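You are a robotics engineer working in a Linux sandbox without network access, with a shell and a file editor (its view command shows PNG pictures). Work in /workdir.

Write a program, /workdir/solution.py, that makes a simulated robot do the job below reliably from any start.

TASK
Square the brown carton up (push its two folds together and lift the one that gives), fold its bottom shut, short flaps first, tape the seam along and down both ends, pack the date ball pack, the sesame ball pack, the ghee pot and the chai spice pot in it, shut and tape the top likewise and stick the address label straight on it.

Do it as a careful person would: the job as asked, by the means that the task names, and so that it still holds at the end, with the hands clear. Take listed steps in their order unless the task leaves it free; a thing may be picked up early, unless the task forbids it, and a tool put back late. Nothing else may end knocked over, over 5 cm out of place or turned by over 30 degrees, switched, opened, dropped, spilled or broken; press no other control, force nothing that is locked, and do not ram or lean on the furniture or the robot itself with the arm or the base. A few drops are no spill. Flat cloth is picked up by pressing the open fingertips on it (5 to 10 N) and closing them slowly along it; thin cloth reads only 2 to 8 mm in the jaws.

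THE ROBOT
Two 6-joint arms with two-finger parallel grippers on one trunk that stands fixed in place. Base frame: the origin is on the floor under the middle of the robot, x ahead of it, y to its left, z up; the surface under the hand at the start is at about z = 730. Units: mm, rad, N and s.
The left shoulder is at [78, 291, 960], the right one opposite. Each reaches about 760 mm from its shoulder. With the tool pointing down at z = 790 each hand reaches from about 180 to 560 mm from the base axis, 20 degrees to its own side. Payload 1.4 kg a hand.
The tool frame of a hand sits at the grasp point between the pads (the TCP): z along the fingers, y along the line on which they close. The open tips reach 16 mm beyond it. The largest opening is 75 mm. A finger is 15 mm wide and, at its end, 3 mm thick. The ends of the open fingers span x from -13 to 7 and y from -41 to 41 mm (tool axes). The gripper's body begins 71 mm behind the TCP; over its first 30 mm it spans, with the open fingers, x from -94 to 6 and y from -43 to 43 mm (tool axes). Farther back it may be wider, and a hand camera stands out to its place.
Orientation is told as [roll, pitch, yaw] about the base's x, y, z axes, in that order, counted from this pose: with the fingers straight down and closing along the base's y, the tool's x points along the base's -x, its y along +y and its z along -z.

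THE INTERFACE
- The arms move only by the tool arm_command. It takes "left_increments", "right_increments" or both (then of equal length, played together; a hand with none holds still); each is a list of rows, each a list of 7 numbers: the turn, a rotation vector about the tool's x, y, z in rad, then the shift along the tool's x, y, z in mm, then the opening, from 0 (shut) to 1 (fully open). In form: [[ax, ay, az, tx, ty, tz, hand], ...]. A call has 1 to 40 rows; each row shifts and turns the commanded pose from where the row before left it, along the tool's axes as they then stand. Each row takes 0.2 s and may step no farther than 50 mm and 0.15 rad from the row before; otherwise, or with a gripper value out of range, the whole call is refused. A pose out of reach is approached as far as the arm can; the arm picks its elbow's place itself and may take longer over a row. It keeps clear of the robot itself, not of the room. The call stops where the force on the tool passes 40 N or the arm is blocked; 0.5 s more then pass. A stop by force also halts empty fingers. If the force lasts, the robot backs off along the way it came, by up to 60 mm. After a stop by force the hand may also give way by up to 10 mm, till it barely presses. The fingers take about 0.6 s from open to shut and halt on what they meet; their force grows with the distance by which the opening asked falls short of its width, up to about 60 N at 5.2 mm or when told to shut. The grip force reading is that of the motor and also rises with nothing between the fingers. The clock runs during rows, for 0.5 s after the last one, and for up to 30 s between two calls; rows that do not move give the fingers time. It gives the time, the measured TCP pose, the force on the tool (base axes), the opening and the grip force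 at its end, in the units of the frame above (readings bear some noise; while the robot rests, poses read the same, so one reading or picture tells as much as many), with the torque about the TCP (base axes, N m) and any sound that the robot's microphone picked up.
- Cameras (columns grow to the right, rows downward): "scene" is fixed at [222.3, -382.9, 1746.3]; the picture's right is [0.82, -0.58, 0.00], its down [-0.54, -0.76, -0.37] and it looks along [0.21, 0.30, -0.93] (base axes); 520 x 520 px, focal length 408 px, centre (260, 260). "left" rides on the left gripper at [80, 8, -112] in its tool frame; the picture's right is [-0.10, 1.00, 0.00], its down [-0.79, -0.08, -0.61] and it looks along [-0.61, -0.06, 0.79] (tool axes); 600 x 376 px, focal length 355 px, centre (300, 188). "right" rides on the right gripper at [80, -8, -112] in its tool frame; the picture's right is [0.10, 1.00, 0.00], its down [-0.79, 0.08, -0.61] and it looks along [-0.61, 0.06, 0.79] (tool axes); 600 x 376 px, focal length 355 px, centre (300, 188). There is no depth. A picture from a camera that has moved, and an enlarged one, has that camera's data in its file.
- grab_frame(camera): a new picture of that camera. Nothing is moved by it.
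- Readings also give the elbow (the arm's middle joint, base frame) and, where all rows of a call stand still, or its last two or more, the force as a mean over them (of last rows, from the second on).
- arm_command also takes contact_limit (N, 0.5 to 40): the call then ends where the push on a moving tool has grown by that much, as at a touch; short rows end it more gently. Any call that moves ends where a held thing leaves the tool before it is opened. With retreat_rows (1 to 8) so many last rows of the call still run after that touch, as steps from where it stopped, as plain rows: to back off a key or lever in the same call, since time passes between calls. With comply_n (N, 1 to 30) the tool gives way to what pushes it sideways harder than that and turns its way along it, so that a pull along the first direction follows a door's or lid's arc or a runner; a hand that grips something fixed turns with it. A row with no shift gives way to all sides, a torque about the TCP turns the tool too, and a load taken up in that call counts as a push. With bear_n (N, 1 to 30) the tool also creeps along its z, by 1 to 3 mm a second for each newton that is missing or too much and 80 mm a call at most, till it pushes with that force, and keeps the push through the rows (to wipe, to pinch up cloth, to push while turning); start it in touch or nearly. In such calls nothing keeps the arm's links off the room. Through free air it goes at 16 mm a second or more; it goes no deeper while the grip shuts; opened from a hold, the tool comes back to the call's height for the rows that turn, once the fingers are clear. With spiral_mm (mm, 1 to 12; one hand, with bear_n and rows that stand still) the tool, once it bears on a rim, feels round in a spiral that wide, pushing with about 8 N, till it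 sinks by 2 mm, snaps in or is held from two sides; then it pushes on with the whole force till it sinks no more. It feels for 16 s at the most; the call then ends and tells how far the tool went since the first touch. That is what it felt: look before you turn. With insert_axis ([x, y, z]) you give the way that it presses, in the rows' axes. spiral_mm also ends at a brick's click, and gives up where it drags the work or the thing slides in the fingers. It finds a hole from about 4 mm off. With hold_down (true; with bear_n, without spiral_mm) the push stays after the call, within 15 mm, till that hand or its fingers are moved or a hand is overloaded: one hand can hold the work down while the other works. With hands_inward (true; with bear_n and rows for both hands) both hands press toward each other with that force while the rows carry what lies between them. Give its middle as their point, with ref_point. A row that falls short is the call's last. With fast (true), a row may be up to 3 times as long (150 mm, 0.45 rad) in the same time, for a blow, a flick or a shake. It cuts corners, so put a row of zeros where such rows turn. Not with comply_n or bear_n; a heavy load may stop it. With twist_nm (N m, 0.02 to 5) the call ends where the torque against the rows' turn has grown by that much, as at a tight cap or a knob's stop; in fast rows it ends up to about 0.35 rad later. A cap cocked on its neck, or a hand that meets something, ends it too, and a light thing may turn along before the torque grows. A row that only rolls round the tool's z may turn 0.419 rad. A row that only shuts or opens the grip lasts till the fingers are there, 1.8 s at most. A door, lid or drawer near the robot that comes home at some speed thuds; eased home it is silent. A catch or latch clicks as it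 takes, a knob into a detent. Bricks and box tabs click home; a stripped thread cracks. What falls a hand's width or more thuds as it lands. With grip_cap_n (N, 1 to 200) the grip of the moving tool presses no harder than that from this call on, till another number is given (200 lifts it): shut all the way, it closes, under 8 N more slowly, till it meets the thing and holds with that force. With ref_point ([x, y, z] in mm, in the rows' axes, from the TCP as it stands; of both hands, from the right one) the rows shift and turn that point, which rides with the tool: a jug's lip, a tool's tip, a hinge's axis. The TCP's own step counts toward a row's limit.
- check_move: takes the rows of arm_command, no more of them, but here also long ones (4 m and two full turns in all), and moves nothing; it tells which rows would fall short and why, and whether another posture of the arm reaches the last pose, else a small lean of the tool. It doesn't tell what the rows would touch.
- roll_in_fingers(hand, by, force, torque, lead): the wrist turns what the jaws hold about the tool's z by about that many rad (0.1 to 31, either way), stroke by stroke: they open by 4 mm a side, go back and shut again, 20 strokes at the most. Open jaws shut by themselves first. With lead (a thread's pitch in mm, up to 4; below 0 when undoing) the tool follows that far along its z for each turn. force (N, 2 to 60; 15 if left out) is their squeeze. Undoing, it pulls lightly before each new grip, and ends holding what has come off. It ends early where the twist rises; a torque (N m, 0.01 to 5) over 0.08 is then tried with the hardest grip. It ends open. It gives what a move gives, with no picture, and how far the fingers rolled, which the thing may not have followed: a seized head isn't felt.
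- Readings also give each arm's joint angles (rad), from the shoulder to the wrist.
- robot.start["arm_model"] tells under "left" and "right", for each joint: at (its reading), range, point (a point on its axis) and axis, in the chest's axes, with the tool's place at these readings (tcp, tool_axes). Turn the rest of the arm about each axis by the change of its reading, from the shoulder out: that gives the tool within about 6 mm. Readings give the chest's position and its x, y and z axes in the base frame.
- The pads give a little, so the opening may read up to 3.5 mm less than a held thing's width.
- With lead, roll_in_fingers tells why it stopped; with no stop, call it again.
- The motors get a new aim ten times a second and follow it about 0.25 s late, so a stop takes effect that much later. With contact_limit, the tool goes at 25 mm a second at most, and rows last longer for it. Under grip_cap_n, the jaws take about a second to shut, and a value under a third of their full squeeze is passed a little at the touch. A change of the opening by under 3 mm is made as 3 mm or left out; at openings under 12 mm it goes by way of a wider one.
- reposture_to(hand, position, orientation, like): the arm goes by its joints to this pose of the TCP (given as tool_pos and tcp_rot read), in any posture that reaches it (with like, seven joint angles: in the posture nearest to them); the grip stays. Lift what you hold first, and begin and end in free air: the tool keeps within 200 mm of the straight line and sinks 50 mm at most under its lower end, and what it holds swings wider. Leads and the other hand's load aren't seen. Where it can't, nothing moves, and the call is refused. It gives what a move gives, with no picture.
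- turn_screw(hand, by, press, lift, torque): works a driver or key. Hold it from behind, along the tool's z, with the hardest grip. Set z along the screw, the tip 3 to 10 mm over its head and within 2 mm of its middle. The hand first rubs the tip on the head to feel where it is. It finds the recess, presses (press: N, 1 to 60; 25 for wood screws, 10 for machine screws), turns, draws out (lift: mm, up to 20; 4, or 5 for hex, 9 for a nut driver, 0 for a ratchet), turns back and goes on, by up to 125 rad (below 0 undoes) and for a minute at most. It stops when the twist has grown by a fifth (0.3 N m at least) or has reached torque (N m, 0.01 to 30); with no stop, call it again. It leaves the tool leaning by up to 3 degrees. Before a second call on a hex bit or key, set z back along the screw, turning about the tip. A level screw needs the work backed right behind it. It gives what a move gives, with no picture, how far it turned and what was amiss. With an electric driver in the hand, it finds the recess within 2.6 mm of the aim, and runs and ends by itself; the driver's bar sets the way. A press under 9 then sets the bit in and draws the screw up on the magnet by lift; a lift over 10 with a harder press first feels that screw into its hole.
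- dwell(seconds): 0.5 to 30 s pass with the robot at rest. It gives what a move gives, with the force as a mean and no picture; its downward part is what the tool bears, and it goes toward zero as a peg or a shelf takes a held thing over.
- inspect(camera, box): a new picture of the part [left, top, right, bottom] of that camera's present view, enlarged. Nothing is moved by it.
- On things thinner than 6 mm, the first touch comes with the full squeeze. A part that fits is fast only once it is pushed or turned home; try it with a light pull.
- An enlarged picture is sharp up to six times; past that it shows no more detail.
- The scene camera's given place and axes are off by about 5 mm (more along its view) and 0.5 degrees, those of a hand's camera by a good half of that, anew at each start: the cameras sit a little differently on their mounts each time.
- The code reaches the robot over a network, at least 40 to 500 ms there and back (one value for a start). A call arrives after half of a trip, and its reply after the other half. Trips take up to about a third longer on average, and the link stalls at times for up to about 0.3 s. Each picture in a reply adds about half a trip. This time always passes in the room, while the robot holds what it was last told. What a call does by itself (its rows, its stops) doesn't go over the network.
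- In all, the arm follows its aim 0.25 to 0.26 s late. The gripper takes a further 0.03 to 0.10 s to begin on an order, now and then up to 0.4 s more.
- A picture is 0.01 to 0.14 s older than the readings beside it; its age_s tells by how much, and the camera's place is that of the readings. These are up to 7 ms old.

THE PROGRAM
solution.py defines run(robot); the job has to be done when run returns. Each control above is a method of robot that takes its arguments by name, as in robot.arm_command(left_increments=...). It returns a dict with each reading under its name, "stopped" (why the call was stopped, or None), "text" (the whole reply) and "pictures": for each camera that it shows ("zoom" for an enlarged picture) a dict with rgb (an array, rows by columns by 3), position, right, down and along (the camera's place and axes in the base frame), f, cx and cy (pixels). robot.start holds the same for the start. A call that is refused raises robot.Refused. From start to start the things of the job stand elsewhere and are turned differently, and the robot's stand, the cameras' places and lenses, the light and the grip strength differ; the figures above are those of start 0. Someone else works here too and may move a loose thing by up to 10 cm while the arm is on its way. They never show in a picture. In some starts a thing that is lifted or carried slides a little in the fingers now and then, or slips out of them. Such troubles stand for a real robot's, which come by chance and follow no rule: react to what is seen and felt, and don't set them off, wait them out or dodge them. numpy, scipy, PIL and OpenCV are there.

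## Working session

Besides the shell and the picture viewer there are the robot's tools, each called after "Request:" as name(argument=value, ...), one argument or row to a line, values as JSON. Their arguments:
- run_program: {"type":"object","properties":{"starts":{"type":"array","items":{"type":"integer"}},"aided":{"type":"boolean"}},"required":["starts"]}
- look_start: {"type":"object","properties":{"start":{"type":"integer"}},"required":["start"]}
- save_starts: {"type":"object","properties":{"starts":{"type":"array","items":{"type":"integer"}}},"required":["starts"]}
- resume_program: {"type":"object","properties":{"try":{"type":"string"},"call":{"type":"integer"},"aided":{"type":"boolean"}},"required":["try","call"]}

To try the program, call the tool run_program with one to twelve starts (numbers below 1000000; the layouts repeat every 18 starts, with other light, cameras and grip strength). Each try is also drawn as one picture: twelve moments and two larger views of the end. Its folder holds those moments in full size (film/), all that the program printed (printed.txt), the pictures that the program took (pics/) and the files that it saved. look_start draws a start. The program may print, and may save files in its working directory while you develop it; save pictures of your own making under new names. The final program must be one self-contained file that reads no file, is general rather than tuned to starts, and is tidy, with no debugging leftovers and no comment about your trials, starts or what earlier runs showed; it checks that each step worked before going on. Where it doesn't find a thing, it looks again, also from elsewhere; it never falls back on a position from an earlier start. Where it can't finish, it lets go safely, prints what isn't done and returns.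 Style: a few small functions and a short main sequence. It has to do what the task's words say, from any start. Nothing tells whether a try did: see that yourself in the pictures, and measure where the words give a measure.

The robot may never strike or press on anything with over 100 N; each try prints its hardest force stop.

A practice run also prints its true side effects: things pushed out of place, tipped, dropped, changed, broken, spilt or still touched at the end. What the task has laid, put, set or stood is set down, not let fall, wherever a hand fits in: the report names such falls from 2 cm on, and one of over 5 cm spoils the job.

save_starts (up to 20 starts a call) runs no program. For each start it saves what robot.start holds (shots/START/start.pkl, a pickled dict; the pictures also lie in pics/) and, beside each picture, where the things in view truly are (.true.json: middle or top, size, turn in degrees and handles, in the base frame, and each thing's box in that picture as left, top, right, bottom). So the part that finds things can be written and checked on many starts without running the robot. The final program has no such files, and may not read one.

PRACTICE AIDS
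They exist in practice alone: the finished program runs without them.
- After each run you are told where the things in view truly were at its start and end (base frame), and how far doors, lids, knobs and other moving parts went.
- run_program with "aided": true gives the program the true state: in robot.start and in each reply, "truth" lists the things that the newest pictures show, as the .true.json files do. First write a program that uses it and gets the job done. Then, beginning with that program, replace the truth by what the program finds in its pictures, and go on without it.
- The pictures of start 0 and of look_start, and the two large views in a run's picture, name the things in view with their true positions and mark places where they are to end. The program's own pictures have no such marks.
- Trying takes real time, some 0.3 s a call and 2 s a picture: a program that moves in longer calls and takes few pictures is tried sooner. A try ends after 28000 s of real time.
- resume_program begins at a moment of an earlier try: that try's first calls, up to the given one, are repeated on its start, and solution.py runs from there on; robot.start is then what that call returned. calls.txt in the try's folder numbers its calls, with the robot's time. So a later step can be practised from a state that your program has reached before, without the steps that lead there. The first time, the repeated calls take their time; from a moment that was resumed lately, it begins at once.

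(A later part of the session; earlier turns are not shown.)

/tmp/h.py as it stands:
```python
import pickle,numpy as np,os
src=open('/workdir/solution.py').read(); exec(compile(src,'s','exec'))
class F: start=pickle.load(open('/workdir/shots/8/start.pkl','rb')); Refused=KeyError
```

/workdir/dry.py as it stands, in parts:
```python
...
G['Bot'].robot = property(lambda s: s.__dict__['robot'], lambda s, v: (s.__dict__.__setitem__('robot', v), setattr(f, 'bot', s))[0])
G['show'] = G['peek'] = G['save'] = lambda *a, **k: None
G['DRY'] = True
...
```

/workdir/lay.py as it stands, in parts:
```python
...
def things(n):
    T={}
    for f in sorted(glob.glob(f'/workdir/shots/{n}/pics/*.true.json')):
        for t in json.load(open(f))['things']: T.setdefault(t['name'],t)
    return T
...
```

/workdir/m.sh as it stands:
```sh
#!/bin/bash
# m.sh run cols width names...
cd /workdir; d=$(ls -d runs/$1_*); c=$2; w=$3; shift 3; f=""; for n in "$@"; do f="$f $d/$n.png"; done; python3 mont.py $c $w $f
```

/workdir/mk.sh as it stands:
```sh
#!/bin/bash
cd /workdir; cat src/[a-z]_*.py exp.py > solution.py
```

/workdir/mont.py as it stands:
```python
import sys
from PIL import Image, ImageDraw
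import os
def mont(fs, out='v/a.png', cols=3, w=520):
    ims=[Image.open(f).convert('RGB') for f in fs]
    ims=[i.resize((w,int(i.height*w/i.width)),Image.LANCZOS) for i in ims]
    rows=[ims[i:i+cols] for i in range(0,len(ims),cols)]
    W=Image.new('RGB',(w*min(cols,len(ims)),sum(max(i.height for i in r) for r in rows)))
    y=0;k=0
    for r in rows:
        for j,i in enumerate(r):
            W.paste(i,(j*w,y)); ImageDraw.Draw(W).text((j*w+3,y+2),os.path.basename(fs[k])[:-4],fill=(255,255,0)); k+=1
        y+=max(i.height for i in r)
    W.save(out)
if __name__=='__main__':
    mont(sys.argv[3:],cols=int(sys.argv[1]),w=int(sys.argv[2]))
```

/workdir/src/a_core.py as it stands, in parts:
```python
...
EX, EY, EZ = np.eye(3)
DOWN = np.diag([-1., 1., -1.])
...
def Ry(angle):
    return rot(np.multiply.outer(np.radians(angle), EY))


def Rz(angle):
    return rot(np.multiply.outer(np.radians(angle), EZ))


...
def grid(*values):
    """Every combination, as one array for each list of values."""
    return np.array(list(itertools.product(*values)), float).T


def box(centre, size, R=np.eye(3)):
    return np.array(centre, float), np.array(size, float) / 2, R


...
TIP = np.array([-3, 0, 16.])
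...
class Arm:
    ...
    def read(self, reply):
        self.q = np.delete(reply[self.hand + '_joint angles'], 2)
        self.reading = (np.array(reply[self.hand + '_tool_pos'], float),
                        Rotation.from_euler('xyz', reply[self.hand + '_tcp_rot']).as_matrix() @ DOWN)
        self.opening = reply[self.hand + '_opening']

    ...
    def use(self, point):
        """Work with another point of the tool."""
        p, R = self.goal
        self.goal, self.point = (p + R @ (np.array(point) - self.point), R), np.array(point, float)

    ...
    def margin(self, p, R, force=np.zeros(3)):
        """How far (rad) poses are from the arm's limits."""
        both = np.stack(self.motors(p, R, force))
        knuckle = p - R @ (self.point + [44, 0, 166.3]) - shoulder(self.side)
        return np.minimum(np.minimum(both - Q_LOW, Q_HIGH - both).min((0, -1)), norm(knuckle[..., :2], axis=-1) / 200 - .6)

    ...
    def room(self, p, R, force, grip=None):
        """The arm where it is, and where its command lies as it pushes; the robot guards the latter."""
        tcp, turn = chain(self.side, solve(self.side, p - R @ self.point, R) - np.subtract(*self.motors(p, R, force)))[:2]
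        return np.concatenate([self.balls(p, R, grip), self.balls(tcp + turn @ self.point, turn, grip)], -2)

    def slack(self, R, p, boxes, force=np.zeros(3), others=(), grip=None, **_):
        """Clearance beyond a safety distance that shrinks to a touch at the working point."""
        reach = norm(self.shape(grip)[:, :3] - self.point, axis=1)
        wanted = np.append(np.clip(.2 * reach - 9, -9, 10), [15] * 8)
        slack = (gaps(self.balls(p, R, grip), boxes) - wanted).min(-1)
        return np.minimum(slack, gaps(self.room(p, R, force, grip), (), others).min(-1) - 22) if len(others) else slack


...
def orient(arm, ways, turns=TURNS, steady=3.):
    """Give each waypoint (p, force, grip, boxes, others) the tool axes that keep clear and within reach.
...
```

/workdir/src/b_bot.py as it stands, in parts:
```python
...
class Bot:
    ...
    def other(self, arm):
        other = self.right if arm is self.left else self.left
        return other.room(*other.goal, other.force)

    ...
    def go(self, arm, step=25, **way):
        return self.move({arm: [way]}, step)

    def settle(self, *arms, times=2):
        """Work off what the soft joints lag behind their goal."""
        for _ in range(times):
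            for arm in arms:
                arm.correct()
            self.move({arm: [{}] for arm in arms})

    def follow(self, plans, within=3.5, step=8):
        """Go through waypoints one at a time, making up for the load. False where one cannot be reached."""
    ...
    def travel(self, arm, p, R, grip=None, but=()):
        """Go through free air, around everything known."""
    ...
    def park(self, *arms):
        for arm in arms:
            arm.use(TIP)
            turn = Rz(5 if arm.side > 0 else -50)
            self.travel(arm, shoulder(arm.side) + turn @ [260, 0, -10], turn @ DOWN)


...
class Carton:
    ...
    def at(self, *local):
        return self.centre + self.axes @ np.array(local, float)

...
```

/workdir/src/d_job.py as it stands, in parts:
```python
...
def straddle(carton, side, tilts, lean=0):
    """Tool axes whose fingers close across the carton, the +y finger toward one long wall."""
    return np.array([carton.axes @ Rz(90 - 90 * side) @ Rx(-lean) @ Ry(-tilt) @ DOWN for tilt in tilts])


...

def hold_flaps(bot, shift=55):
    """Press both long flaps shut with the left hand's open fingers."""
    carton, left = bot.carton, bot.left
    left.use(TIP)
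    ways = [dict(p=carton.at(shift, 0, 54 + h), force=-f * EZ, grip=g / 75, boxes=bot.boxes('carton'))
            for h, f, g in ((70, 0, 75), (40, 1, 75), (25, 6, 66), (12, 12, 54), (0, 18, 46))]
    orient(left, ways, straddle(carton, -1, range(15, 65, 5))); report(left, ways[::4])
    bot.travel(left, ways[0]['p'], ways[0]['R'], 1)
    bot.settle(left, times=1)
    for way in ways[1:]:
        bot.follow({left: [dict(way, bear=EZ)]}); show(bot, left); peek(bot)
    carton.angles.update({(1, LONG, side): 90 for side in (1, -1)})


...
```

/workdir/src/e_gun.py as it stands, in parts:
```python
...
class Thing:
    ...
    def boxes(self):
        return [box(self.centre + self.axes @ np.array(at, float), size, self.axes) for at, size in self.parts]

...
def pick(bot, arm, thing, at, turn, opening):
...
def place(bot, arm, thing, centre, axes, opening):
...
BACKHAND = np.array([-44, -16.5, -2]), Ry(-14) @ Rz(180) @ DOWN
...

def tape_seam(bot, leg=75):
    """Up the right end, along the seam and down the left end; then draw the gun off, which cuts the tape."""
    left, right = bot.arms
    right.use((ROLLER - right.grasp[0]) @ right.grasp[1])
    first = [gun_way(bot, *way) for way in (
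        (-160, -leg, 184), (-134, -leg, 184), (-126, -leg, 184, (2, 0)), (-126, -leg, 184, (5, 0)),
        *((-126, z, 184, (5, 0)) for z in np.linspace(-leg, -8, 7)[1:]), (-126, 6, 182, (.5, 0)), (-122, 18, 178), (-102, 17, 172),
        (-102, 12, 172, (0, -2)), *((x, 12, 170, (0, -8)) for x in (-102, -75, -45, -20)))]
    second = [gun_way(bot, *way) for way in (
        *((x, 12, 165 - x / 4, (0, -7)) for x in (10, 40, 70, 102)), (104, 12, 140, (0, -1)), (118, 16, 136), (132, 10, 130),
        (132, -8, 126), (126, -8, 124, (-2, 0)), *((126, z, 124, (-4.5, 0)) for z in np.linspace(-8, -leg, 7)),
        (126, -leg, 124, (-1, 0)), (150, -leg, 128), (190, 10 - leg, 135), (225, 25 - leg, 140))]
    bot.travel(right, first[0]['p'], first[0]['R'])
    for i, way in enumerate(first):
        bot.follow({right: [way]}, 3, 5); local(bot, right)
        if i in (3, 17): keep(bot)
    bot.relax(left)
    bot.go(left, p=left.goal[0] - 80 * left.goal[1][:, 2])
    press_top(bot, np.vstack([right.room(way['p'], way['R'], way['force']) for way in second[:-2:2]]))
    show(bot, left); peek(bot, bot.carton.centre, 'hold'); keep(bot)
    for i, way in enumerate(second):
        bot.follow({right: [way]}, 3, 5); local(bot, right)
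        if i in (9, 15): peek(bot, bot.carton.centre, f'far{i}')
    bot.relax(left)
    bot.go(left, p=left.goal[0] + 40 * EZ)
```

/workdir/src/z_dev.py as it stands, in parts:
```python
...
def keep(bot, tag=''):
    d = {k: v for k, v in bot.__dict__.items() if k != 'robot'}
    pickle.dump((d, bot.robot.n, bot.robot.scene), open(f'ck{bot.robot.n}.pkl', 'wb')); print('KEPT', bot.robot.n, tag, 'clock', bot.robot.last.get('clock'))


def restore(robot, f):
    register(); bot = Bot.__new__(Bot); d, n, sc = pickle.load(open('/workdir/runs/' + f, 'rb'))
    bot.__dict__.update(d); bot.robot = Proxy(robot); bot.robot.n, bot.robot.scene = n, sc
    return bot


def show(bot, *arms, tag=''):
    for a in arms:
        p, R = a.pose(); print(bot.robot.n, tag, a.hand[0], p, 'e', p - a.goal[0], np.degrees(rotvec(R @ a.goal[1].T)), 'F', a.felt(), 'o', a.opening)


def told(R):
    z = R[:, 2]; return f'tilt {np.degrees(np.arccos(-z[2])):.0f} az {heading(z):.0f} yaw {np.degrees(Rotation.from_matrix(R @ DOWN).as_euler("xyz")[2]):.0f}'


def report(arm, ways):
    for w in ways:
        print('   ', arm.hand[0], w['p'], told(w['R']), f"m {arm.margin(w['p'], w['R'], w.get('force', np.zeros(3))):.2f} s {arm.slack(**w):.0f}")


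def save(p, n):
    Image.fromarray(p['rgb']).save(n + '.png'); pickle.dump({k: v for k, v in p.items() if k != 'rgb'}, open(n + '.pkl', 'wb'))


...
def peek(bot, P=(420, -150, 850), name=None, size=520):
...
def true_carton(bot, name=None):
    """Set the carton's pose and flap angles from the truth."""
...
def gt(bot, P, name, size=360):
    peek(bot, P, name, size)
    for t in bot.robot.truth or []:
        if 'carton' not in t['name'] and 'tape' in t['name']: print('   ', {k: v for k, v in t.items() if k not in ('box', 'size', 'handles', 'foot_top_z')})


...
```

```bash
cd /workdir && head -52 runs/055_start8/printed.txt | cut -c1-160; ls runs/055_start8/film
```

```text
    l [361.4   5.8 806.9] tilt 63 az -72 yaw 31 m 0.36 s 30
    l [326.8 -19.7 805.9] tilt 63 az -72 yaw 31 m 0.27 s 28
    r [ 510.9 -233.3  806.9] tilt 63 az 93 yaw -142 m 0.35 s 24
    r [ 523.2 -230.3  805.9] tilt 63 az 93 yaw -142 m 0.33 s 23
  T 647 shift C[494, -69, 782] y-53 t90 bT53 bW92 fT48 lB90 lT89 lW88 rT94 rW88
   carton moved [ 9.4  7.3 -0.1] [ 0.2  0.  -5.4] res 5.9
KEPT 647  clock 1000.2
655 open r [ 323.2 -562.2  757.3] e [-0.9  0.9  0.3] [ 0.2  0.  -0.1] F [-1.   0.2  2.2] o 55.0
656 shut r [ 324.6 -564.   757.1] e [ 0.6 -0.9  0.1] [ 0.1 -0.1 -0.2] F [-1.2  0.3  2.1] o 21.8
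658 up r [ 324.4 -561.4  843. ] e [ 0.3  1.7 -4. ] [ 0.5  0.1 -0.2] F [-1.4  0.1  2. ] o 21.8
  T 659 g1 C[494, -69, 782] y-53 t90 bT53 bW92 fT48 lT89 lW88 rB90 rT94 rW88
    {'name': 'red tape gun', 'centre': [342.0, -514.0, 844.0], 'yaw': 42.0, 'tilt': 0}
    l [400.9 -74.5 905.9] tilt 15 az -52 yaw -52 m 0.36 s 105
    l [400.8 -74.3 835.9] tilt 15 az -52 yaw -52 m 0.62 s 107
663  l [399.1 -72.2 869.6] e [-1.7  2.2 -6.3] [ 0.3  0.4 -0.1] F [ 0.6 -0.2 -0.8] o 74.5
  T 664  C[494, -69, 782] y-53 t90 bT53 bW92 fB90 fT50 lB90 lT89 lW88 rB90 rT94
665  l [399.4 -72.9 857.2] e [-1.4  1.5 -3.7] [0.3 0.1 0.1] F [ 1.3 -0.9 -6.6] o 65.5
  T 666  C[494, -69, 782] y-53 t90 bT66 bW92 fB90 fT64 lB90 lT89 lW88 rB90 rT94
667  l [399.4 -74.1 837. ] e [ -1.5   0.2 -10.9] [ 0.5 -0.1 -0.1] F [  1.1  -0.5 -10.4] o 53.0
  T 668  C[493, -69, 782] y-53 t90 bT90 bW92 fB90 fT90 lB90 lT90 lW88 rB90 rT94
669  l [400.5 -74.4 835.8] e [-0.4 -0.1 -0.1] [-0.1 -0.4 -0.2] F [  2.6  -1.9 -19.7] o 46.4
  T 670  C[494, -69, 782] y-53 t90 bT90 bW92 fB90 fT90 lB90 lT90 lW88 rB90 rT94
KEPT 670  clock 1029.1
673 r loc [-158.9   -0.5  -76.7] F [0.1 2.2 1. ]
675 r loc [-135.8    0.6  -74.5] F [0.3 2.1 1.6]
676 r loc [-125.     0.8  -76.8] F [1.9 2.5 1.3]
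  !! 677 heard: rip
677 r loc [-126.2   -0.1  -74.4] F [5.1 2.7 1.3]
KEPT 677  clock 1046.0
  !! 678 heard: rip
678 r loc [-126.2    0.2  -66.3] F [5.2 4.2 2.5]
  !! 679 heard: snap, rip
679 r loc [-126.     1.1  -53.2] F [5.3 3.7 2.7]
680 r loc [-127.     0.8  -43.6] F [5.4 4.1 3.1]
  !! 681 heard: rip
681 r loc [-126.2    0.7  -30. ] F [5.4 3.5 2.8]
  !! 682 heard: rip
682 r loc [-126.5    1.2  -19.8] F [5.4 3.1 2.1]
683 r loc [-125.7   -0.2   -9.3] F [5.2 3.9 2.3]
684 r loc [-114.4    2.3    7.9] F [0.  2.3 1. ]
688 r loc [-123.     1.    18.6] F [0.5 2.  1.1]
689 r loc [-101.3   -0.5   14.7] F [0.3 2.8 1.9]
690 r loc [-103.5    0.7    9.1] F [0.6 3.5 0.9]
  !! 691 heard: rip
692 r loc [-104.5    0.6    9.2] F [ 0.8  3.  -4.6]
  !! 694 heard: rip
695 r loc [-75.   -1.   10.1] F [ 1.8  4.5 -3.2]
  !! 696 heard: rip
  !! 698 the left forearm leant on something, up to 5 N
698 r loc [-47.3   1.8   9.8] F [ 1.1  1.5 -6.2]
  !! 699 right hand out of reach, approached as far as the arm can: row 2 (row 2: the arm would meet the other arm; short by 4.0 mm and 0.0 rad)
  !! 699 the left forearm leant on something, up to 6 N
00_783s.png
01_825s.png
02_825s.png
03_868s.png
04_915s.png
05_915s.png
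06_964s.png
07_964s.png
08_1016s.png
09_1070s.png
10_1070s.png
11_1089s.png
```

View /workdir/runs/055_start8/film.png

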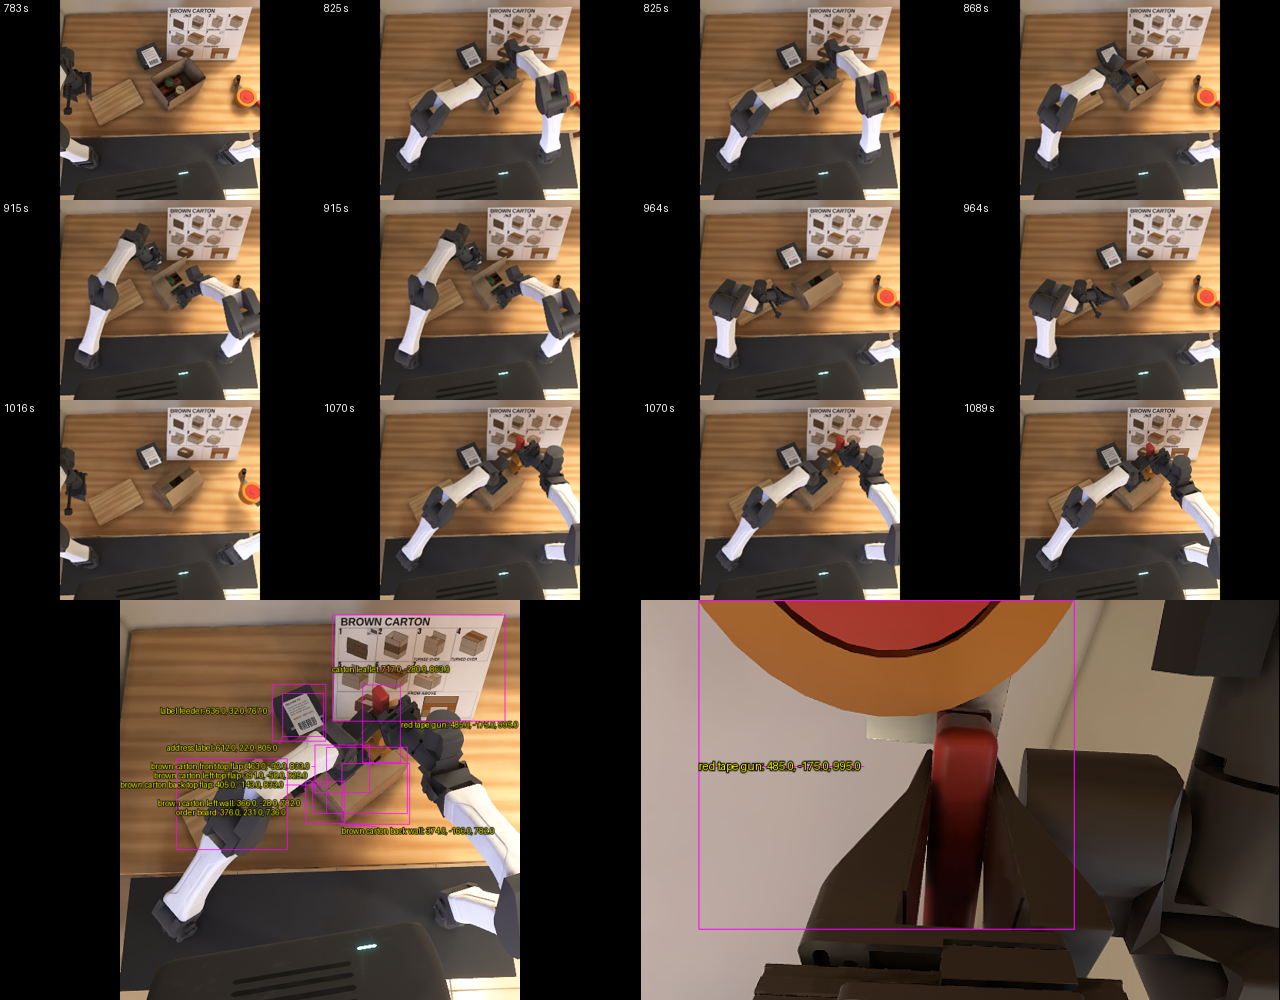

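```bash
cd /workdir; python3 - <<'E'
s=open('src/d_job.py').read()
s=s.replace("def hold_flaps(bot, shift=55):","def hold_flaps(bot, others, shift=60):").replace("grip=g / 75, boxes=bot.boxes('carton'))\n            for h, f, g in","grip=g / 75, boxes=bot.boxes('carton'), others=others)\n            for h, f, g in")
s=s.replace("orient(left, ways, straddle(carton, -1, range(15, 65, 5))); report(left, ways[::4])","orient(left, ways, straddle(carton, -1, range(20, 70, 5)), 50); report(left, ways[::4])")
open('src/d_job.py','w').write(s)
s=open('src/e_gun.py').read()
s=s.replace("def tape_seam(bot, leg=75):","def tape_seam(bot, leg=48):").replace("np.linspace(-leg, -8, 7)[1:]","(-28, -8)").replace("np.linspace(-8, -leg, 7)","(-8, -28, -leg)")
s=s.replace("    bot.travel(right, first[0]['p'], first[0]['R'])\n","    hold_flaps(bot, np.vstack([right.room(way['p'], way['R'], way['force']) for way in first[-2:]]))\n    bot.travel(right, first[0]['p'], first[0]['R'])\n")
s=s.replace("if i in (3, 17): keep(bot)","if i in (13,): keep(bot)").replace("if i in (9, 15)","if i in (9, 11)")
open('src/e_gun.py','w').write(s)
E
cat > exp.py <<'E'
def run(robot):
    bot = restore(robot, '055_start8/ck647.pkl'); l, r = bot.arms; c = bot.carton; gun = bot.gun
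    gun.centre, gun.axes = np.array([345, -521, 759.]), Rz(43)
    pick(bot, r, gun, *BACKHAND, 55)
    tape_seam(bot); bot.park(l); keep(bot)
    place(bot, r, gun, gun.centre, gun.axes, 55); bot.park(r); gt(bot, gun.centre, 'g2'); true_carton(bot, 'done'); keep(bot)
E
./mk.sh && OMP_NUM_THREADS=1 python3 dry.py 8 | grep -v loc
```

```text
    l [397.8 -70.6 905.9] tilt 45 az -52 yaw -52 m 1.01 s 12
    l [397.8 -70.3 835.9] tilt 45 az -52 yaw -52 m 0.79 s 27
    l [446.9 -32.5 837. ] tilt 63 az -93 yaw -8 m 0.41 s 5
dry time 6.8 sim 131.4
```

Request:
resume_program(
  try="055_start8",
  call=647,
  aided=true,
)

```text
start 8: the program ran to its end; ended at 1193 s after 123 calls; force stops 0; side effects: none; picture: runs/056_start8/film.png
truly, at the start (base frame, mm): brown carton middle [397.0, -88.0, 732.0], turned -104.0 degrees; date ball pack middle [422.0, 142.0, 761.0], turned -153.0 degrees; brown carton inside top [354.0, -77.0, 808.0], turned -104.0 degrees; sesame ball pack middle [383.0, 217.0, 761.0], turned -153.0 degrees; ghee pot middle [380.0, 322.0, 763.0], turned -153.0 degrees; chai spice pot middle [300.0, 281.0, 761.0], turned -153.0 degrees; address label middle [612.0, 22.0, 805.0], turned -66.0 degrees; order board middle [376.0, 231.0, 736.0], turned -153.0 degrees; brown carton front bottom flap middle [311.0, -66.0, 732.0], turned to 0.0 degrees (shut 90.0, open 0.0); brown carton left bottom flap middle [323.0, -33.0, 738.0], turned to 0.0 degrees (shut 90.0, open 0.0); brown carton left wall middle [405.0, -54.0, 738.0], turned to 2.0 degrees (shut 90.0, open 0.0); brown carton back bottom flap middle [273.0, -211.0, 741.0], turned to 0.0 degrees (shut 90.0, open 0.0); brown carton back wall middle [360.0, -233.0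, 741.0], turned to 178.0 degrees (shut 90.0, open 0.0); brown carton left top flap middle [488.0, -75.0, 738.0], turned to 0.0 degrees (shut 90.0, open 0.0); brown carton front top flap middle [483.0, -110.0, 732.0], turned to 0.0 degrees (shut 90.0, open 0.0); brown carton back top flap middle [446.0, -255.0, 741.0], turned to 0.0 degrees (shut 90.0, open 0.0)
truly, at the end (base frame, mm): brown carton middle [494.0, -70.0, 782.0], turned -53.0 degrees; address label middle [612.0, 22.0, 805.0], turned -66.0 degrees; order board middle [376.0, 231.0, 736.0], turned -153.0 degrees; red tape gun middle [346.0, -512.0, 759.0], turned 42.0 degrees; brown carton left wall middle [368.0, -29.0, 782.0], turned to 87.6 degrees (shut 90.0, open 0.0); brown carton back wall middle [375.0, -167.0, 782.0], turned to 92.4 degrees (shut 90.0, open 0.0); brown carton left top flap middle [392.0, -58.0, 829.0], turned to 90.0 degrees (shut 90.0, open 0.0); brown carton back top flap middle [406.0, -144.0, 833.0], turned to 89.9 degrees (shut 90.0, open 0.0); brown carton right top flap middle [478.0, -178.0, 827.0], turned to 93.9 degrees (shut 90.0, open 0.0); brown carton right wall middle [502.0, -208.0, 782.0], turned to 87.6 degrees (shut 90.0, open 0.0)
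truly, parts that move: brown carton front bottom flap turns from 90 (shut) to 0 (open) degrees: 0 at the start, 0 to 0 on the way, 0 at the end; brown carton left bottom flap turns from 90 (shut) to 0 (open) degrees: 0 at the start, 0 to 0 on the way, 0 at the end; brown carton left wall turns from 90 (shut) to 0 (open) degrees: 2 at the start, 2 to 87.6 on the way, 87.6 at the end; brown carton back bottom flap turns from 90 (shut) to 0 (open) degrees: 0 at the start, 0 to 0 on the way, 0 at the end; brown carton back wall turns from 90 (shut) to 0 (open) degrees: 178 at the start, 92.4 to 178 on the way, 92.4 at the end; brown carton left top flap turns from 90 (shut) to 0 (open) degrees: 0 at the start, 0 to 90 on the way, 90 at the end; brown carton front top flap turns from 90 (shut) to 0 (open) degrees: 0 at the start, 0 to 90.3 on the way, 90.3 at the end; brown carton back top flap turns from 90 (shut) to 0 (open) degrees: 0 at the start, 0 to 90.3 on the way, 89.9 at the end
7] F [2.  2.7 1.5]
  !! 679 heard: rip
679 r loc [-126.5   -1.1  -48.2] F [5.  3.5 2. ]
  !! 680 heard: rip
681 r loc [-127.3    1.9  -29.9] F [5.3 3.5 2.6]
  !! 682 heard: rip
682 r loc [-126.8    1.2  -10.1] F [5.3 3.6 3. ]
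683 r loc [-114.7    0.1    8.6] F [-0.   3.2  2. ]
686 r loc [-120.3    1.8   17.8] F [0.5 2.2 1.5]
689 r loc [-102.    -1.4   16.1] F [0.6 4.9 3.4]
  !! 690 heard: rip
692 r loc [-101.6    1.6    8.8] F [0.5 2.1 0.1]
694 r loc [-101.6   -1.9    9. ] F [ 0.4  3.6 -4.4]
  !! 696 heard: rip
697 r loc [-76.1  -0.    9.4] F [ 1.7  3.8 -3.6]
  !! 698 heard: rip
698 r loc [-42.7   0.6  10.1] F [ 1.2  3.4 -4.1]
  !! 699 heard: rip
699 r loc [-19.7   1.1   9.1] F [ 1.3  3.8 -3.5]
KEPT 699  clock 1078.7
    l [446.9 -32.5 837. ] tilt 63 az -93 yaw -8 m 0.41 s 5
710  l [442.6 -32.7 836.7] e [-4.3 -0.2 -0.3] [-0.   1.2 -0.4] F [  3.9  -0.3 -14.7] o 0.0
  T 711 hold C[494, -70, 782] y-53 t90 bT90 bW92 fT90 lT90 lW88 rB90 rT94
KEPT 711  clock 1100.2
  !! 712 heard: rip, rip
715 r loc [12.7 -0.7  9.1] F [ 1.3  6.5 -0.8]
  !! 716 heard: rip
719 r loc [37.5  1.1  8.9] F [ 2.5  3.5 -3. ]
  !! 720 heard: rip, rip
723 r loc [74.8 -2.7  8.8] F [ 2.1  4.7 -2.6]
  !! 724 heard: rip
  !! 725 heard: rip
727 r loc [101.3  -0.6   9.2] F [ 2.6  2.6 -4.4]
731 r loc [105.7  -0.1   9.7] F [1.1 2.7 0.9]
733 r loc [115.9   1.   16.6] F [1.6 2.8 2.2]
735 r loc [131.   -0.5  10.7] F [2.1 2.7 2.7]
736 r loc [133.1  -0.2  -5.7] F [1.7 2.1 1.8]
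  !! 737 heard: rip
740 r loc [125.3  -1.   -7.9] F [-1.7  0.9 -3.1]
  !! 741 heard: rip
744 r loc [127.3   0.4 -10. ] F [-2.2  3.   2.5]
  T 745 far9 C[494, -70, 782] y-53 t90 bT90 bW92 fT90 lT90 lW88 rB90 rT94 rW88
747 r loc [127.    0.8 -27.4] F [-2.7  2.6  1. ]
  !! 748 heard: rip, rip
748 r loc [127.4   0.3 -47.7] F [-2.6  2.5  1.2]
  T 749 far11 C[494, -70, 782] y-53 t90 bT90 bW92 fT90 lT90 lW88 rB90 rT94 rW88
751 r loc [125.3   1.5 -50. ] F [0.6 1.7 1.8]
753 r loc [148.6   1.3 -48.8] F [1.7 2.1 1.5]
754 r loc [189.   -0.  -40.3] F [1.6 2.7 2.4]
  !! 755 heard: snap
755 r loc [223.9   0.6 -23.6] F [1.7 3.6 2.3]
KEPT 758  clock 1170.0
765 down r [ 327.7 -562.3  759.9] e [3.6 0.8 4.9] [ 0.9 -2.2 -0.3] F [-2.8 -2.  -7.2] o 21.8
  T 769 g2 C[494, -70, 782] y-53 t90 bT90 bW92 lT90 lW88 rT94 rW88
    {'name': 'red tape gun', 'centre': [346.0, -512.0, 759.0], 'yaw': 42.0, 'tilt': 0}
  T 770 done C[494, -70, 782] y-53 t90 bT90 bW92 lT90 lW88 rT94 rW88
   carton moved [ 0.6 -1.  -0.1] [-0.  -0.1 -0.2] res 4.8
KEPT 770  clock 1192.7
```

```bash
cd /workdir; ./m.sh 056 3 520 hold far11 done; ls runs/015_start8 | head -50; python3 - <<'E'
import lay
for n in range(18):
    T=lay.things(n)
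    def f(k):
        t=T.get(k); return '-' if t is None else f"{t['centre'][0]:.0f},{t['centre'][1]:.0f} y{t['yaw']:.0f}"
    print(n,'| C',f('brown carton'),'| L',f('address label'),'| F',f('label feeder'),'| B',f('order board'),'| G',f('red tape gun'),'| leaf',f('carton leaflet'))
print(lay.things(8)['address label'])
E
```

```text
board.pkl
board.png
c00.pkl
c00.png
c01.pkl
c01.png
c02.pkl
c02.png
c03.pkl
c03.png
c04.pkl
c04.png
c05.pkl
c05.png
c06.pkl
c06.png
c07.pkl
c07.png
c08.pkl
c08.png
c09.pkl
c09.png
c10.pkl
c10.png
c11.pkl
c11.png
c12.pkl
c12.png
c13.pkl
c13.png
c14.pkl
c14.png
c15.pkl
c15.png
c16.pkl
c16.png
c17.pkl
c17.png
c18.pkl
c18.png
c19.pkl
c19.png
c20.pkl
c20.png
c21.pkl
c21.png
c22.pkl
c22.png
c23.pkl
c23.png
0 | C 407,-113 y-91 | L 694,-15 y-72 | F - | B 461,201 y-75 | G - | leaf -
1 | C 327,-235 y-92 | L 587,-53 y-93 | F - | B 327,119 y-148 | G - | leaf -
2 | C 380,-145 y-90 | L 594,-20 y-90 | F 620,-20 y-90 | B 320,205 y176 | G - | leaf -
3 | C 362,-220 y-112 | L 545,-45 y-102 | F 570,-51 y-102 | B 297,128 y-167 | G - | leaf -
4 | C 423,-140 y-67 | L 636,-29 y-90 | F - | B 409,178 y68 | G - | leaf -
5 | C 472,-167 y-95 | L 744,-23 y-88 | F - | B - | G - | leaf 755,-334 y-89
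6 | C - | L 635,-10 y-70 | F - | B - | G - | leaf -
7 | C 392,-111 y-111 | L 632,49 y-104 | F - | B - | G - | leaf -
8 | C 397,-88 y-104 | L 612,22 y-66 | F - | B 376,231 y-153 | G - | leaf -
9 | C 411,-243 y-75 | L 679,-27 y-90 | F - | B 427,134 y102 | G - | leaf -
10 | C - | L 644,30 y-90 | F - | B 513,251 y-105 | G 440,-505 y0 | leaf -
11 | C 407,-137 y-106 | L 587,-12 y-69 | F - | B 345,136 y71 | G - | leaf -
12 | C - | L 716,37 y-78 | F - | B 515,214 y-17 | G - | leaf -
13 | C 442,-160 y-64 | L 648,-33 y-97 | F - | B 464,185 y-15 | G - | leaf -
14 | C 504,-93 y-77 | L 694,30 y-79 | F 720,35 y-79 | B 495,225 y-16 | G - | leaf -
15 | C - | L 718,19 y-75 | F - | B 465,211 y41 | G - | leaf -
16 | C 393,-279 y-104 | L 634,-97 y-101 | F - | B 443,57 y22 | G - | leaf -
17 | C 480,-203 y-85 | L 663,-50 y-102 | F - | B 419,96 y39 | G - | leaf -
{'name': 'address label', 'centre': [612.0, 22.0, 805.0], 'size': [76.0, 114.0, 0.0], 'yaw': -66.0, 'tilt': 0, 'foot_top_z': [804.0, 806.0], 'box': [77, 244, 133, 283]}
```

View /workdir/v/a.png

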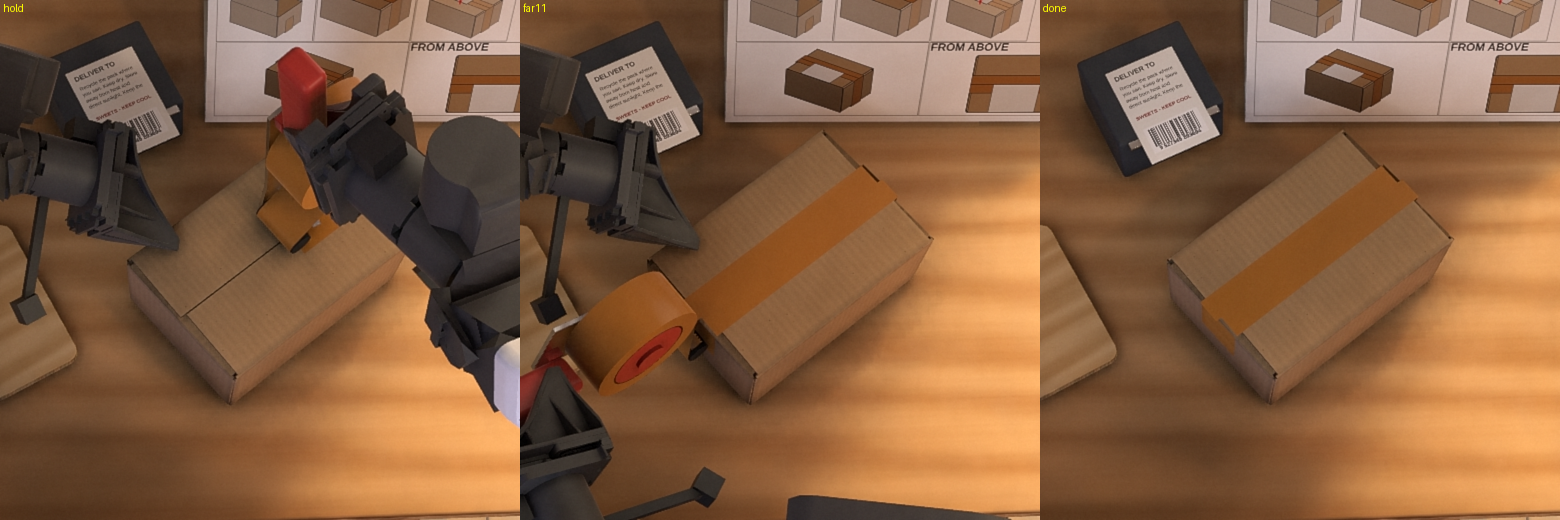

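```bash
cd /workdir && cat > exp.py <<'E'
def look_from(bot, arm, P, d, tilt, az, name, roll=0):
    """Camera at distance d from P, looking along (tilt from vertical, az)."""
    along = Rz(az) @ Ry(-tilt) @ -EZ
    R = Rz(az) @ Ry(-tilt) @ Rz(roll) @ Ry(-38) @ DOWN
    R = Rz(az) @ Ry(-tilt - 38) @ DOWN if not roll else R
    arm.use([80, 8 * arm.side, -112])
    p = np.array(P) - d * along
    print(name, p, told(R), arm.margin(p, R), arm.slack(R, p, bot.boxes()))
    bot.travel(arm, p, R, 1); bot.settle(arm, times=1)
    save(bot.robot.grab_frame(camera=arm.hand)['pictures'][arm.hand], name)

def run(robot):
    bot = restore(robot, '056_start8/ck770.pkl'); l, r = bot.arms; c = bot.carton
    peek(bot, (700, -280, 840), 'leaf', 480); peek(bot, (650, -380, 780), 'leaf2', 200); peek(bot, (650, -220, 780), 'leaf3', 200); peek(bot, (620, 25, 800), 'lab', 200)
    look_from(bot, l, (580, 10, 800), 190, 35, -50, 'h1')
    save(bot.robot.inspect(camera='left', box=[200, 88, 400, 288])['pictures']['zoom'], 'h1z')
    look_from(bot, l, (580, 10, 800), 230, 50, -45, 'h2')
    save(bot.robot.inspect(camera='left', box=[200, 88, 400, 288])['pictures']['zoom'], 'h2z')
E
./mk.sh && OMP_NUM_THREADS=1 python3 dry.py 8 | grep -v loc
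```

```text
h1 [509.9  93.5 955.6] tilt 73 az -50 yaw -50 0.9737345367428607 135.21510314941406
h2 [455.4 134.6 947.8] tilt 88 az -45 yaw -45 0.6607835843124421 141.85861677917885
dry time 0.1 sim 11.4
```

Request:
resume_program(
  try="056_start8",
  call=770,
  aided=true,
)

```text
start 8: the program ran to its end; ended at 1206 s after 12 calls; force stops 0; side effects: none; picture: runs/057_start8/film.png
truly, at the start (base frame, mm): brown carton middle [397.0, -88.0, 732.0], turned -104.0 degrees; date ball pack middle [422.0, 142.0, 761.0], turned -153.0 degrees; brown carton inside top [354.0, -77.0, 808.0], turned -104.0 degrees; sesame ball pack middle [383.0, 217.0, 761.0], turned -153.0 degrees; ghee pot middle [380.0, 322.0, 763.0], turned -153.0 degrees; chai spice pot middle [300.0, 281.0, 761.0], turned -153.0 degrees; address label middle [612.0, 22.0, 805.0], turned -66.0 degrees; order board middle [376.0, 231.0, 736.0], turned -153.0 degrees; brown carton front bottom flap middle [311.0, -66.0, 732.0], turned to 0.0 degrees (shut 90.0, open 0.0); brown carton left bottom flap middle [323.0, -33.0, 738.0], turned to 0.0 degrees (shut 90.0, open 0.0); brown carton left wall middle [405.0, -54.0, 738.0], turned to 2.0 degrees (shut 90.0, open 0.0); brown carton back bottom flap middle [273.0, -211.0, 741.0], turned to 0.0 degrees (shut 90.0, open 0.0); brown carton back wall middle [360.0, -233.0, 741.0], turned to 178.0 degrees (shut 90.0, open 0.0); brown carton left top flap middle [488.0, -75.0, 738.0], turned to 0.0 degrees (shut 90.0, open 0.0); brown carton front top flap middle [483.0, -110.0, 732.0], turned to 0.0 degrees (shut 90.0, open 0.0); brown carton back top flap middle [446.0, -255.0, 741.0], turned to 0.0 degrees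 (shut 90.0, open 0.0)
truly, at the end (base frame, mm): brown carton middle [495.0, -70.0, 782.0], turned -53.0 degrees; address label middle [612.0, 22.0, 805.0], turned -66.0 degrees; brown carton front top flap middle [464.0, -93.0, 833.0], turned to 90.3 degrees (shut 90.0, open 0.0); red tape gun middle [343.0, -511.0, 759.0], turned 42.0 degrees; brown carton left top flap middle [392.0, -58.0, 829.0], turned to 90.0 degrees (shut 90.0, open 0.0); label feeder middle [636.0, 32.0, 767.0], turned -66.0 degrees; brown carton back top flap middle [406.0, -144.0, 833.0], turned to 89.9 degrees (shut 90.0, open 0.0); brown carton left wall middle [368.0, -29.0, 782.0], turned to 87.6 degrees (shut 90.0, open 0.0); brown carton right top flap middle [478.0, -178.0, 827.0], turned to 93.9 degrees (shut 90.0, open 0.0); brown carton right wall middle [502.0, -208.0, 782.0], turned to 87.6 degrees (shut 90.0, open 0.0); brown carton back wall middle [375.0, -167.0, 782.0], turned to 92.4 degrees (shut 90.0, open 0.0); order board middle [376.0, 231.0, 736.0], turned -153.0 degrees; carton leaflet middle [717.0, -280.0, 863.0], turned -92.0 degrees
truly, parts that move: brown carton front bottom flap turns from 90 (shut) to 0 (open) degrees: 0 at the start, 0 to 0 on the way, 0 at the end; brown carton left bottom flap turns from 90 (shut) to 0 (open) degrees: 0 at the start, 0 to 0 on the way, 0 at the end; brown carton left wall turns from 90 (shut) to 0 (open) degrees: 2 at the start, 2 to 87.6 on the way, 87.6 at the end; brown carton back bottom flap turns from 90 (shut) to 0 (open) degrees: 0 at the start, 0 to 0 on the way, 0 at the end; brown carton back wall turns from 90 (shut) to 0 (open) degrees: 178 at the start, 92.4 to 178 on the way, 92.4 at the end; brown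 carton left top flap turns from 90 (shut) to 0 (open) degrees: 0 at the start, 0 to 90 on the way, 90 at the end; brown carton front top flap turns from 90 (shut) to 0 (open) degrees: 0 at the start, 0 to 90.3 on the way, 90.3 at the end; brown carton back top flap turns from 90 (shut) to 0 (open) degrees: 0 at the start, 0 to 90.3 on the way, 89.9 at the end
  T 771 leaf C[495, -70, 782] y-53 t90 bT90 bW92 lT90 lW88 rT94 rW88
  T 772 leaf2 C[495, -70, 782] y-53 t90 bT90 bW92 lT90 lW88 rT94
  T 773 leaf3 C[495, -70, 782] y-53 t90 bT90 bW92 lT90 lW88 rT94 rW88
  T 774 lab C[495, -70, 782] y-53 t90 bT90 bW92 lT90 lW88 rT94
h1 [509.9  93.5 955.6] tilt 73 az -50 yaw -50 0.9737345367428607 135.21510314941406
h2 [455.4 134.6 947.8] tilt 88 az -45 yaw -45 0.6607835843124421 141.85861677917885
```

```bash
cd /workdir && ./m.sh 057 3 520 leaf leaf2 leaf3 lab h1z h2z
```

```text
(no output)
```

View /workdir/v/a.png

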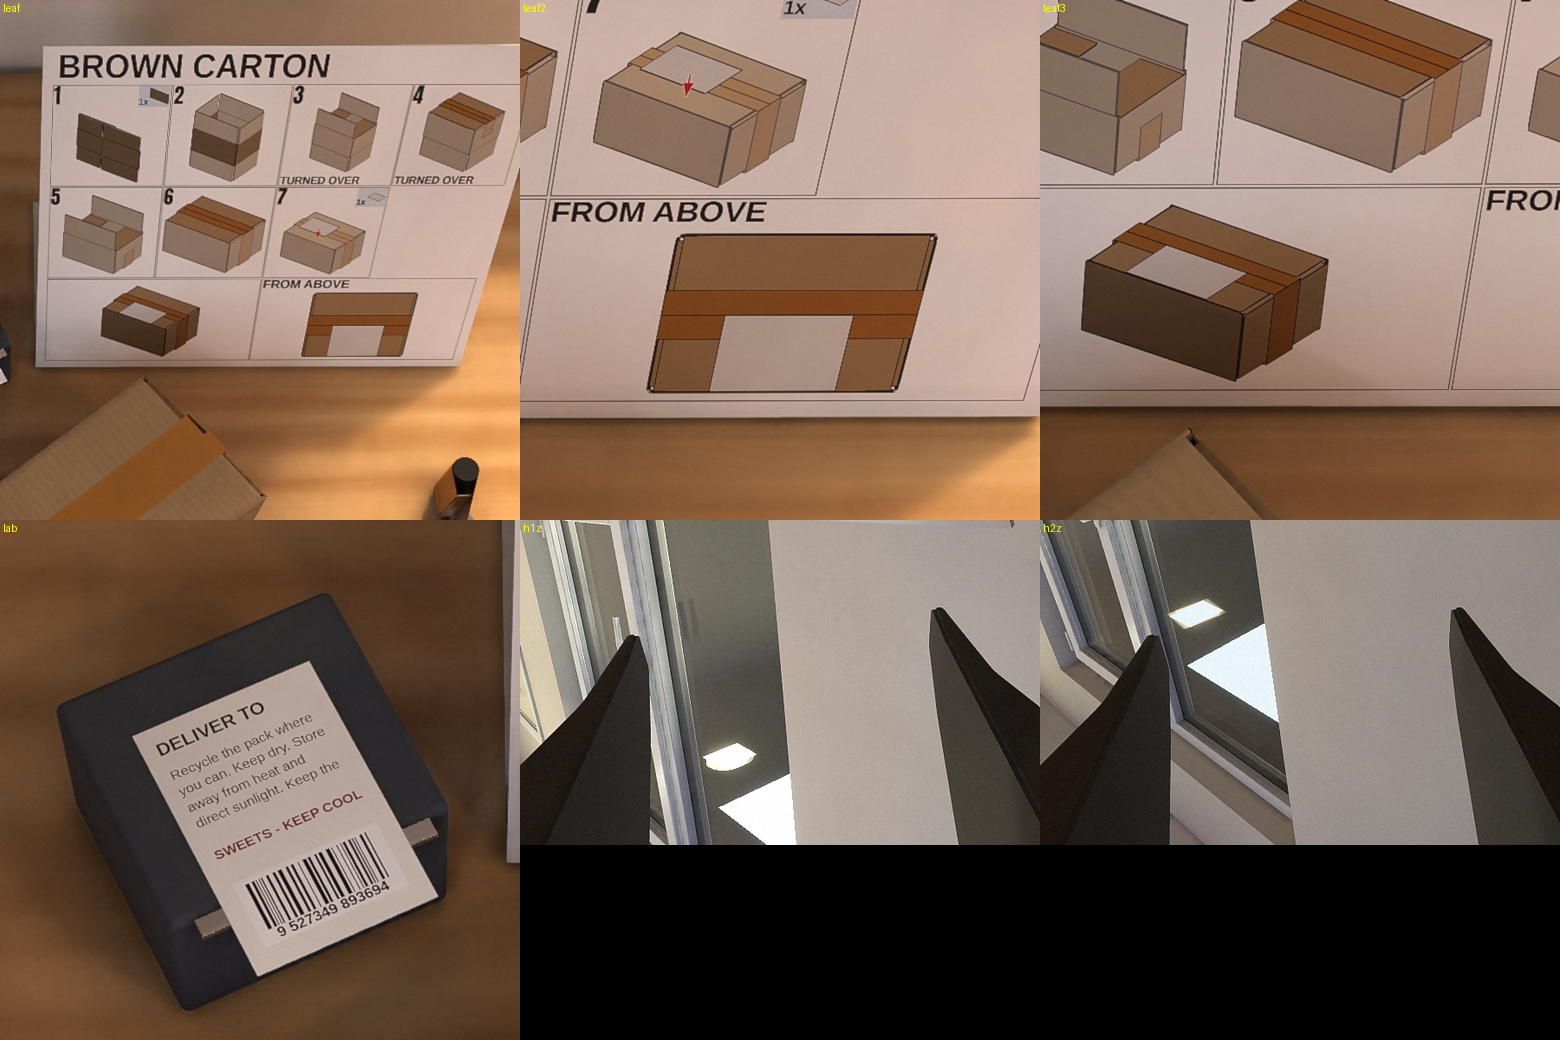

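```bash
cd /workdir; cat >> src/z_dev.py <<'E'


def look_from(bot, arm, P, d, tilt, az, name=None):
    along = Rz(az) @ Ry(-tilt) @ -EZ; R = Rz(az) @ Ry(38 - tilt) @ DOWN
    arm.use([80, 8 * arm.side, -112]); p = np.array(P) - d * along
    print(name, p, told(R), round(float(arm.margin(p, R)), 2), arm.slack(R, p, bot.boxes()))
    bot.travel(arm, p, R, 1); bot.settle(arm, times=1)
    if name: hand(bot, arm, name)


def hand(bot, arm, name, b=None):
    save(bot.robot.inspect(camera=arm.hand, box=b)['pictures']['zoom'] if b else bot.robot.grab_frame(camera=arm.hand)['pictures'][arm.hand], name)
    for t in bot.robot.truth or []:
        if 'label' in t['name'] and 'feeder' not in t['name']: print('    L', name, t['centre'], t['size'], t['yaw'], t['tilt'], t.get('foot_top_z'))
E
cat > exp.py <<'E'
def run(robot):
    bot = restore(robot, '056_start8/ck770.pkl'); l, r = bot.arms; c = bot.carton
    bot.things['feeder'] = [box((636, 32, 767), (120, 118, 75), Rz(-66))]; del bot.things['address label']
    v = Rz(24)[:, 0]; E = np.array([612, 22, 805.]) - 57 * v
    look_from(bot, r, E + 10 * v + 25 * EZ, 300, 72, 65, 'r0')
    l.use(TIP)
    tilt, az, roll = grid((65,), (24, 10, 0), (90, -90))
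    turns = Rz(az) @ Ry(-tilt) @ Rz(roll) @ DOWN
    ways = [dict(p=E + d * v + h * EZ, grip=24 / 75, boxes=bot.boxes(), others=bot.other(l)) for d, h in ((-30, 12), (0, 2), (14, 0))]
    orient(l, ways, turns, 100); report(l, ways)
    bot.travel(l, ways[0]['p'], ways[0]['R'], 24 / 75); bot.settle(l)
    B = [210, 110, 390, 260]
    hand(bot, r, 'r1', B)
    bot.follow({l: ways[1:]}, 1.5); show(bot, l); hand(bot, r, 'r2', B); hand(bot, l, 'l2'); keep(bot)
    bot.go(l, grip=0); show(bot, l); hand(bot, r, 'r3', B); keep(bot)
    for i, (d, h) in enumerate(((10, 5), (5, 15), (0, 30), (-10, 55), (-25, 90))):
        bot.follow({l: [dict(p=E + d * v + h * EZ)]}, 3, 4); show(bot, l); hand(bot, r, f'r{i + 4}', [150, 40, 450, 260])
    peek(bot, E, 's', 360); keep(bot)
E
./mk.sh && sed -i "s/G\['show'\] = G\['peek'\]/G['show'] = G['hand'] = G['peek']/" dry.py && OMP_NUM_THREADS=1 python3 dry.py 8 | grep -v loc
```

```text
r0 [ 448.5 -255.7  922.7] tilt 34 az 65 yaw 65 0.97 13.67559814453125
    l [532.5 -13.4 817. ] tilt 65 az 0 yaw 90 m 0.12 s -29
    l [559.9  -1.2 807. ] tilt 65 az 0 yaw 90 m 0.16 s -14
    l [572.7   4.5 805. ] tilt 65 az 0 yaw 90 m 0.18 s -20
dry time 0.6 sim 26.8
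```

```bash
cd /workdir && cat > t5.py <<'E'
exec(open('/tmp/h.py').read())
bot = restore(F, '056_start8/ck770.pkl'); l, r = bot.arms; c = bot.carton
bot.things['feeder'] = [box((636, 32, 767), (120, 118, 75), Rz(-66))]; del bot.things['address label']
v = Rz(24)[:, 0]; E = np.array([612, 22, 805.]) - 57 * v
l.use(TIP)
for roll in (90,-90):
  for tilt in (80,65,55,45):
    line=f'{roll} {tilt}: '
    for d in (15,0,-15,-30,-45,-60,-75,-90):
        R=Rz(24+d)@Ry(-tilt)@Rz(roll)@DOWN; p=E+14*v; R2=Rz(-53+d)@Ry(-tilt)@Rz(roll)@DOWN; p2=c.at(43,-31,58)
        line+=f"{d}: {l.margin(p,R):.2f}/{l.slack(R,p,bot.boxes(),grip=.3):.0f} {l.margin(p2,R2):.2f}/{l.slack(R2,p2,bot.boxes(),grip=.05):.0f} | "
    print(line)
E
OMP_NUM_THREADS=1 python3 t5.py
```

```text
90 80: 15: -0.83/-58 -0.02/-10 | 0: 0.02/-58 0.04/-11 | -15: 0.27/-38 0.19/-13 | -30: 0.19/-33 0.41/-13 | -45: 0.13/-33 0.15/-9 | -60: 0.17/-29 -0.02/-4 | -75: 0.30/-15 -0.57/-4 | -90: 0.50/-20 -0.85/-7 | 
90 65: 15: -0.89/-27 0.46/4 | 0: -0.33/-21 0.59/5 | -15: 0.03/-13 0.75/5 | -30: 0.26/-5 0.53/2 | -45: 0.44/-5 0.34/6 | -60: 0.59/-5 0.24/6 | -75: 0.76/-8 -0.18/6 | -90: 0.61/-8 -0.48/5 | 
90 55: 15: -0.88/-20 0.46/7 | 0: -0.42/-15 0.67/7 | -15: -0.07/-5 0.86/7 | -30: 0.20/10 0.65/7 | -45: 0.42/8 0.50/7 | -60: 0.63/0 0.41/7 | -75: 0.84/-2 -0.18/7 | -90: 0.71/-2 -0.31/7 | 
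90 45: 15: -0.85/-3 0.46/8 | 0: -0.47/1 0.70/8 | -15: -0.13/8 0.96/8 | -30: 0.16/15 0.79/8 | -45: 0.41/11 0.66/8 | -60: 0.65/4 0.33/8 | -75: 0.90/2 -0.18/8 | -90: 0.82/-1 -0.20/8 | 
-90 80: 15: -0.18/-54 0.05/-16 | 0: 0.12/-57 -0.02/-13 | -15: 0.37/-58 0.01/-9 | -30: 0.38/-58 0.16/-13 | -45: 0.21/-45 0.06/-12 | -60: 0.13/-25 -0.87/-12 | -75: 0.14/-1 -0.63/-11 | -90: 0.26/-1 -0.87/-7 | 
-90 65: 15: -0.18/-25 0.59/-2 | 0: 0.32/-29 0.45/3 | -15: 0.50/-26 0.27/5 | -30: 0.76/-25 0.04/4 | -45: 0.62/-22 -0.33/5 | -60: 0.47/-25 -0.94/5 | -75: 0.30/-1 -0.57/4 | -90: 0.10/2 -0.54/5 | 
-90 55: 15: -0.18/-18 0.65/7 | 0: 0.37/-24 0.43/7 | -15: 0.63/-24 0.21/7 | -30: 0.84/-24 -0.07/7 | -45: 0.66/-24 -0.44/7 | -60: 0.46/-21 -0.92/7 | -75: 0.25/-0 -0.75/7 | -90: -0.00/6 -0.38/7 | 
-90 45: 15: -0.18/-1 0.67/8 | 0: 0.08/-7 0.42/8 | -15: 0.72/-10 0.16/8 | -30: 0.93/-13 -0.13/8 | -45: 0.69/-13 -0.49/8 | -60: 0.45/-8 -0.89/8 | -75: 0.21/5 -0.86/8 | -90: -0.07/7 -0.51/8 | 
```

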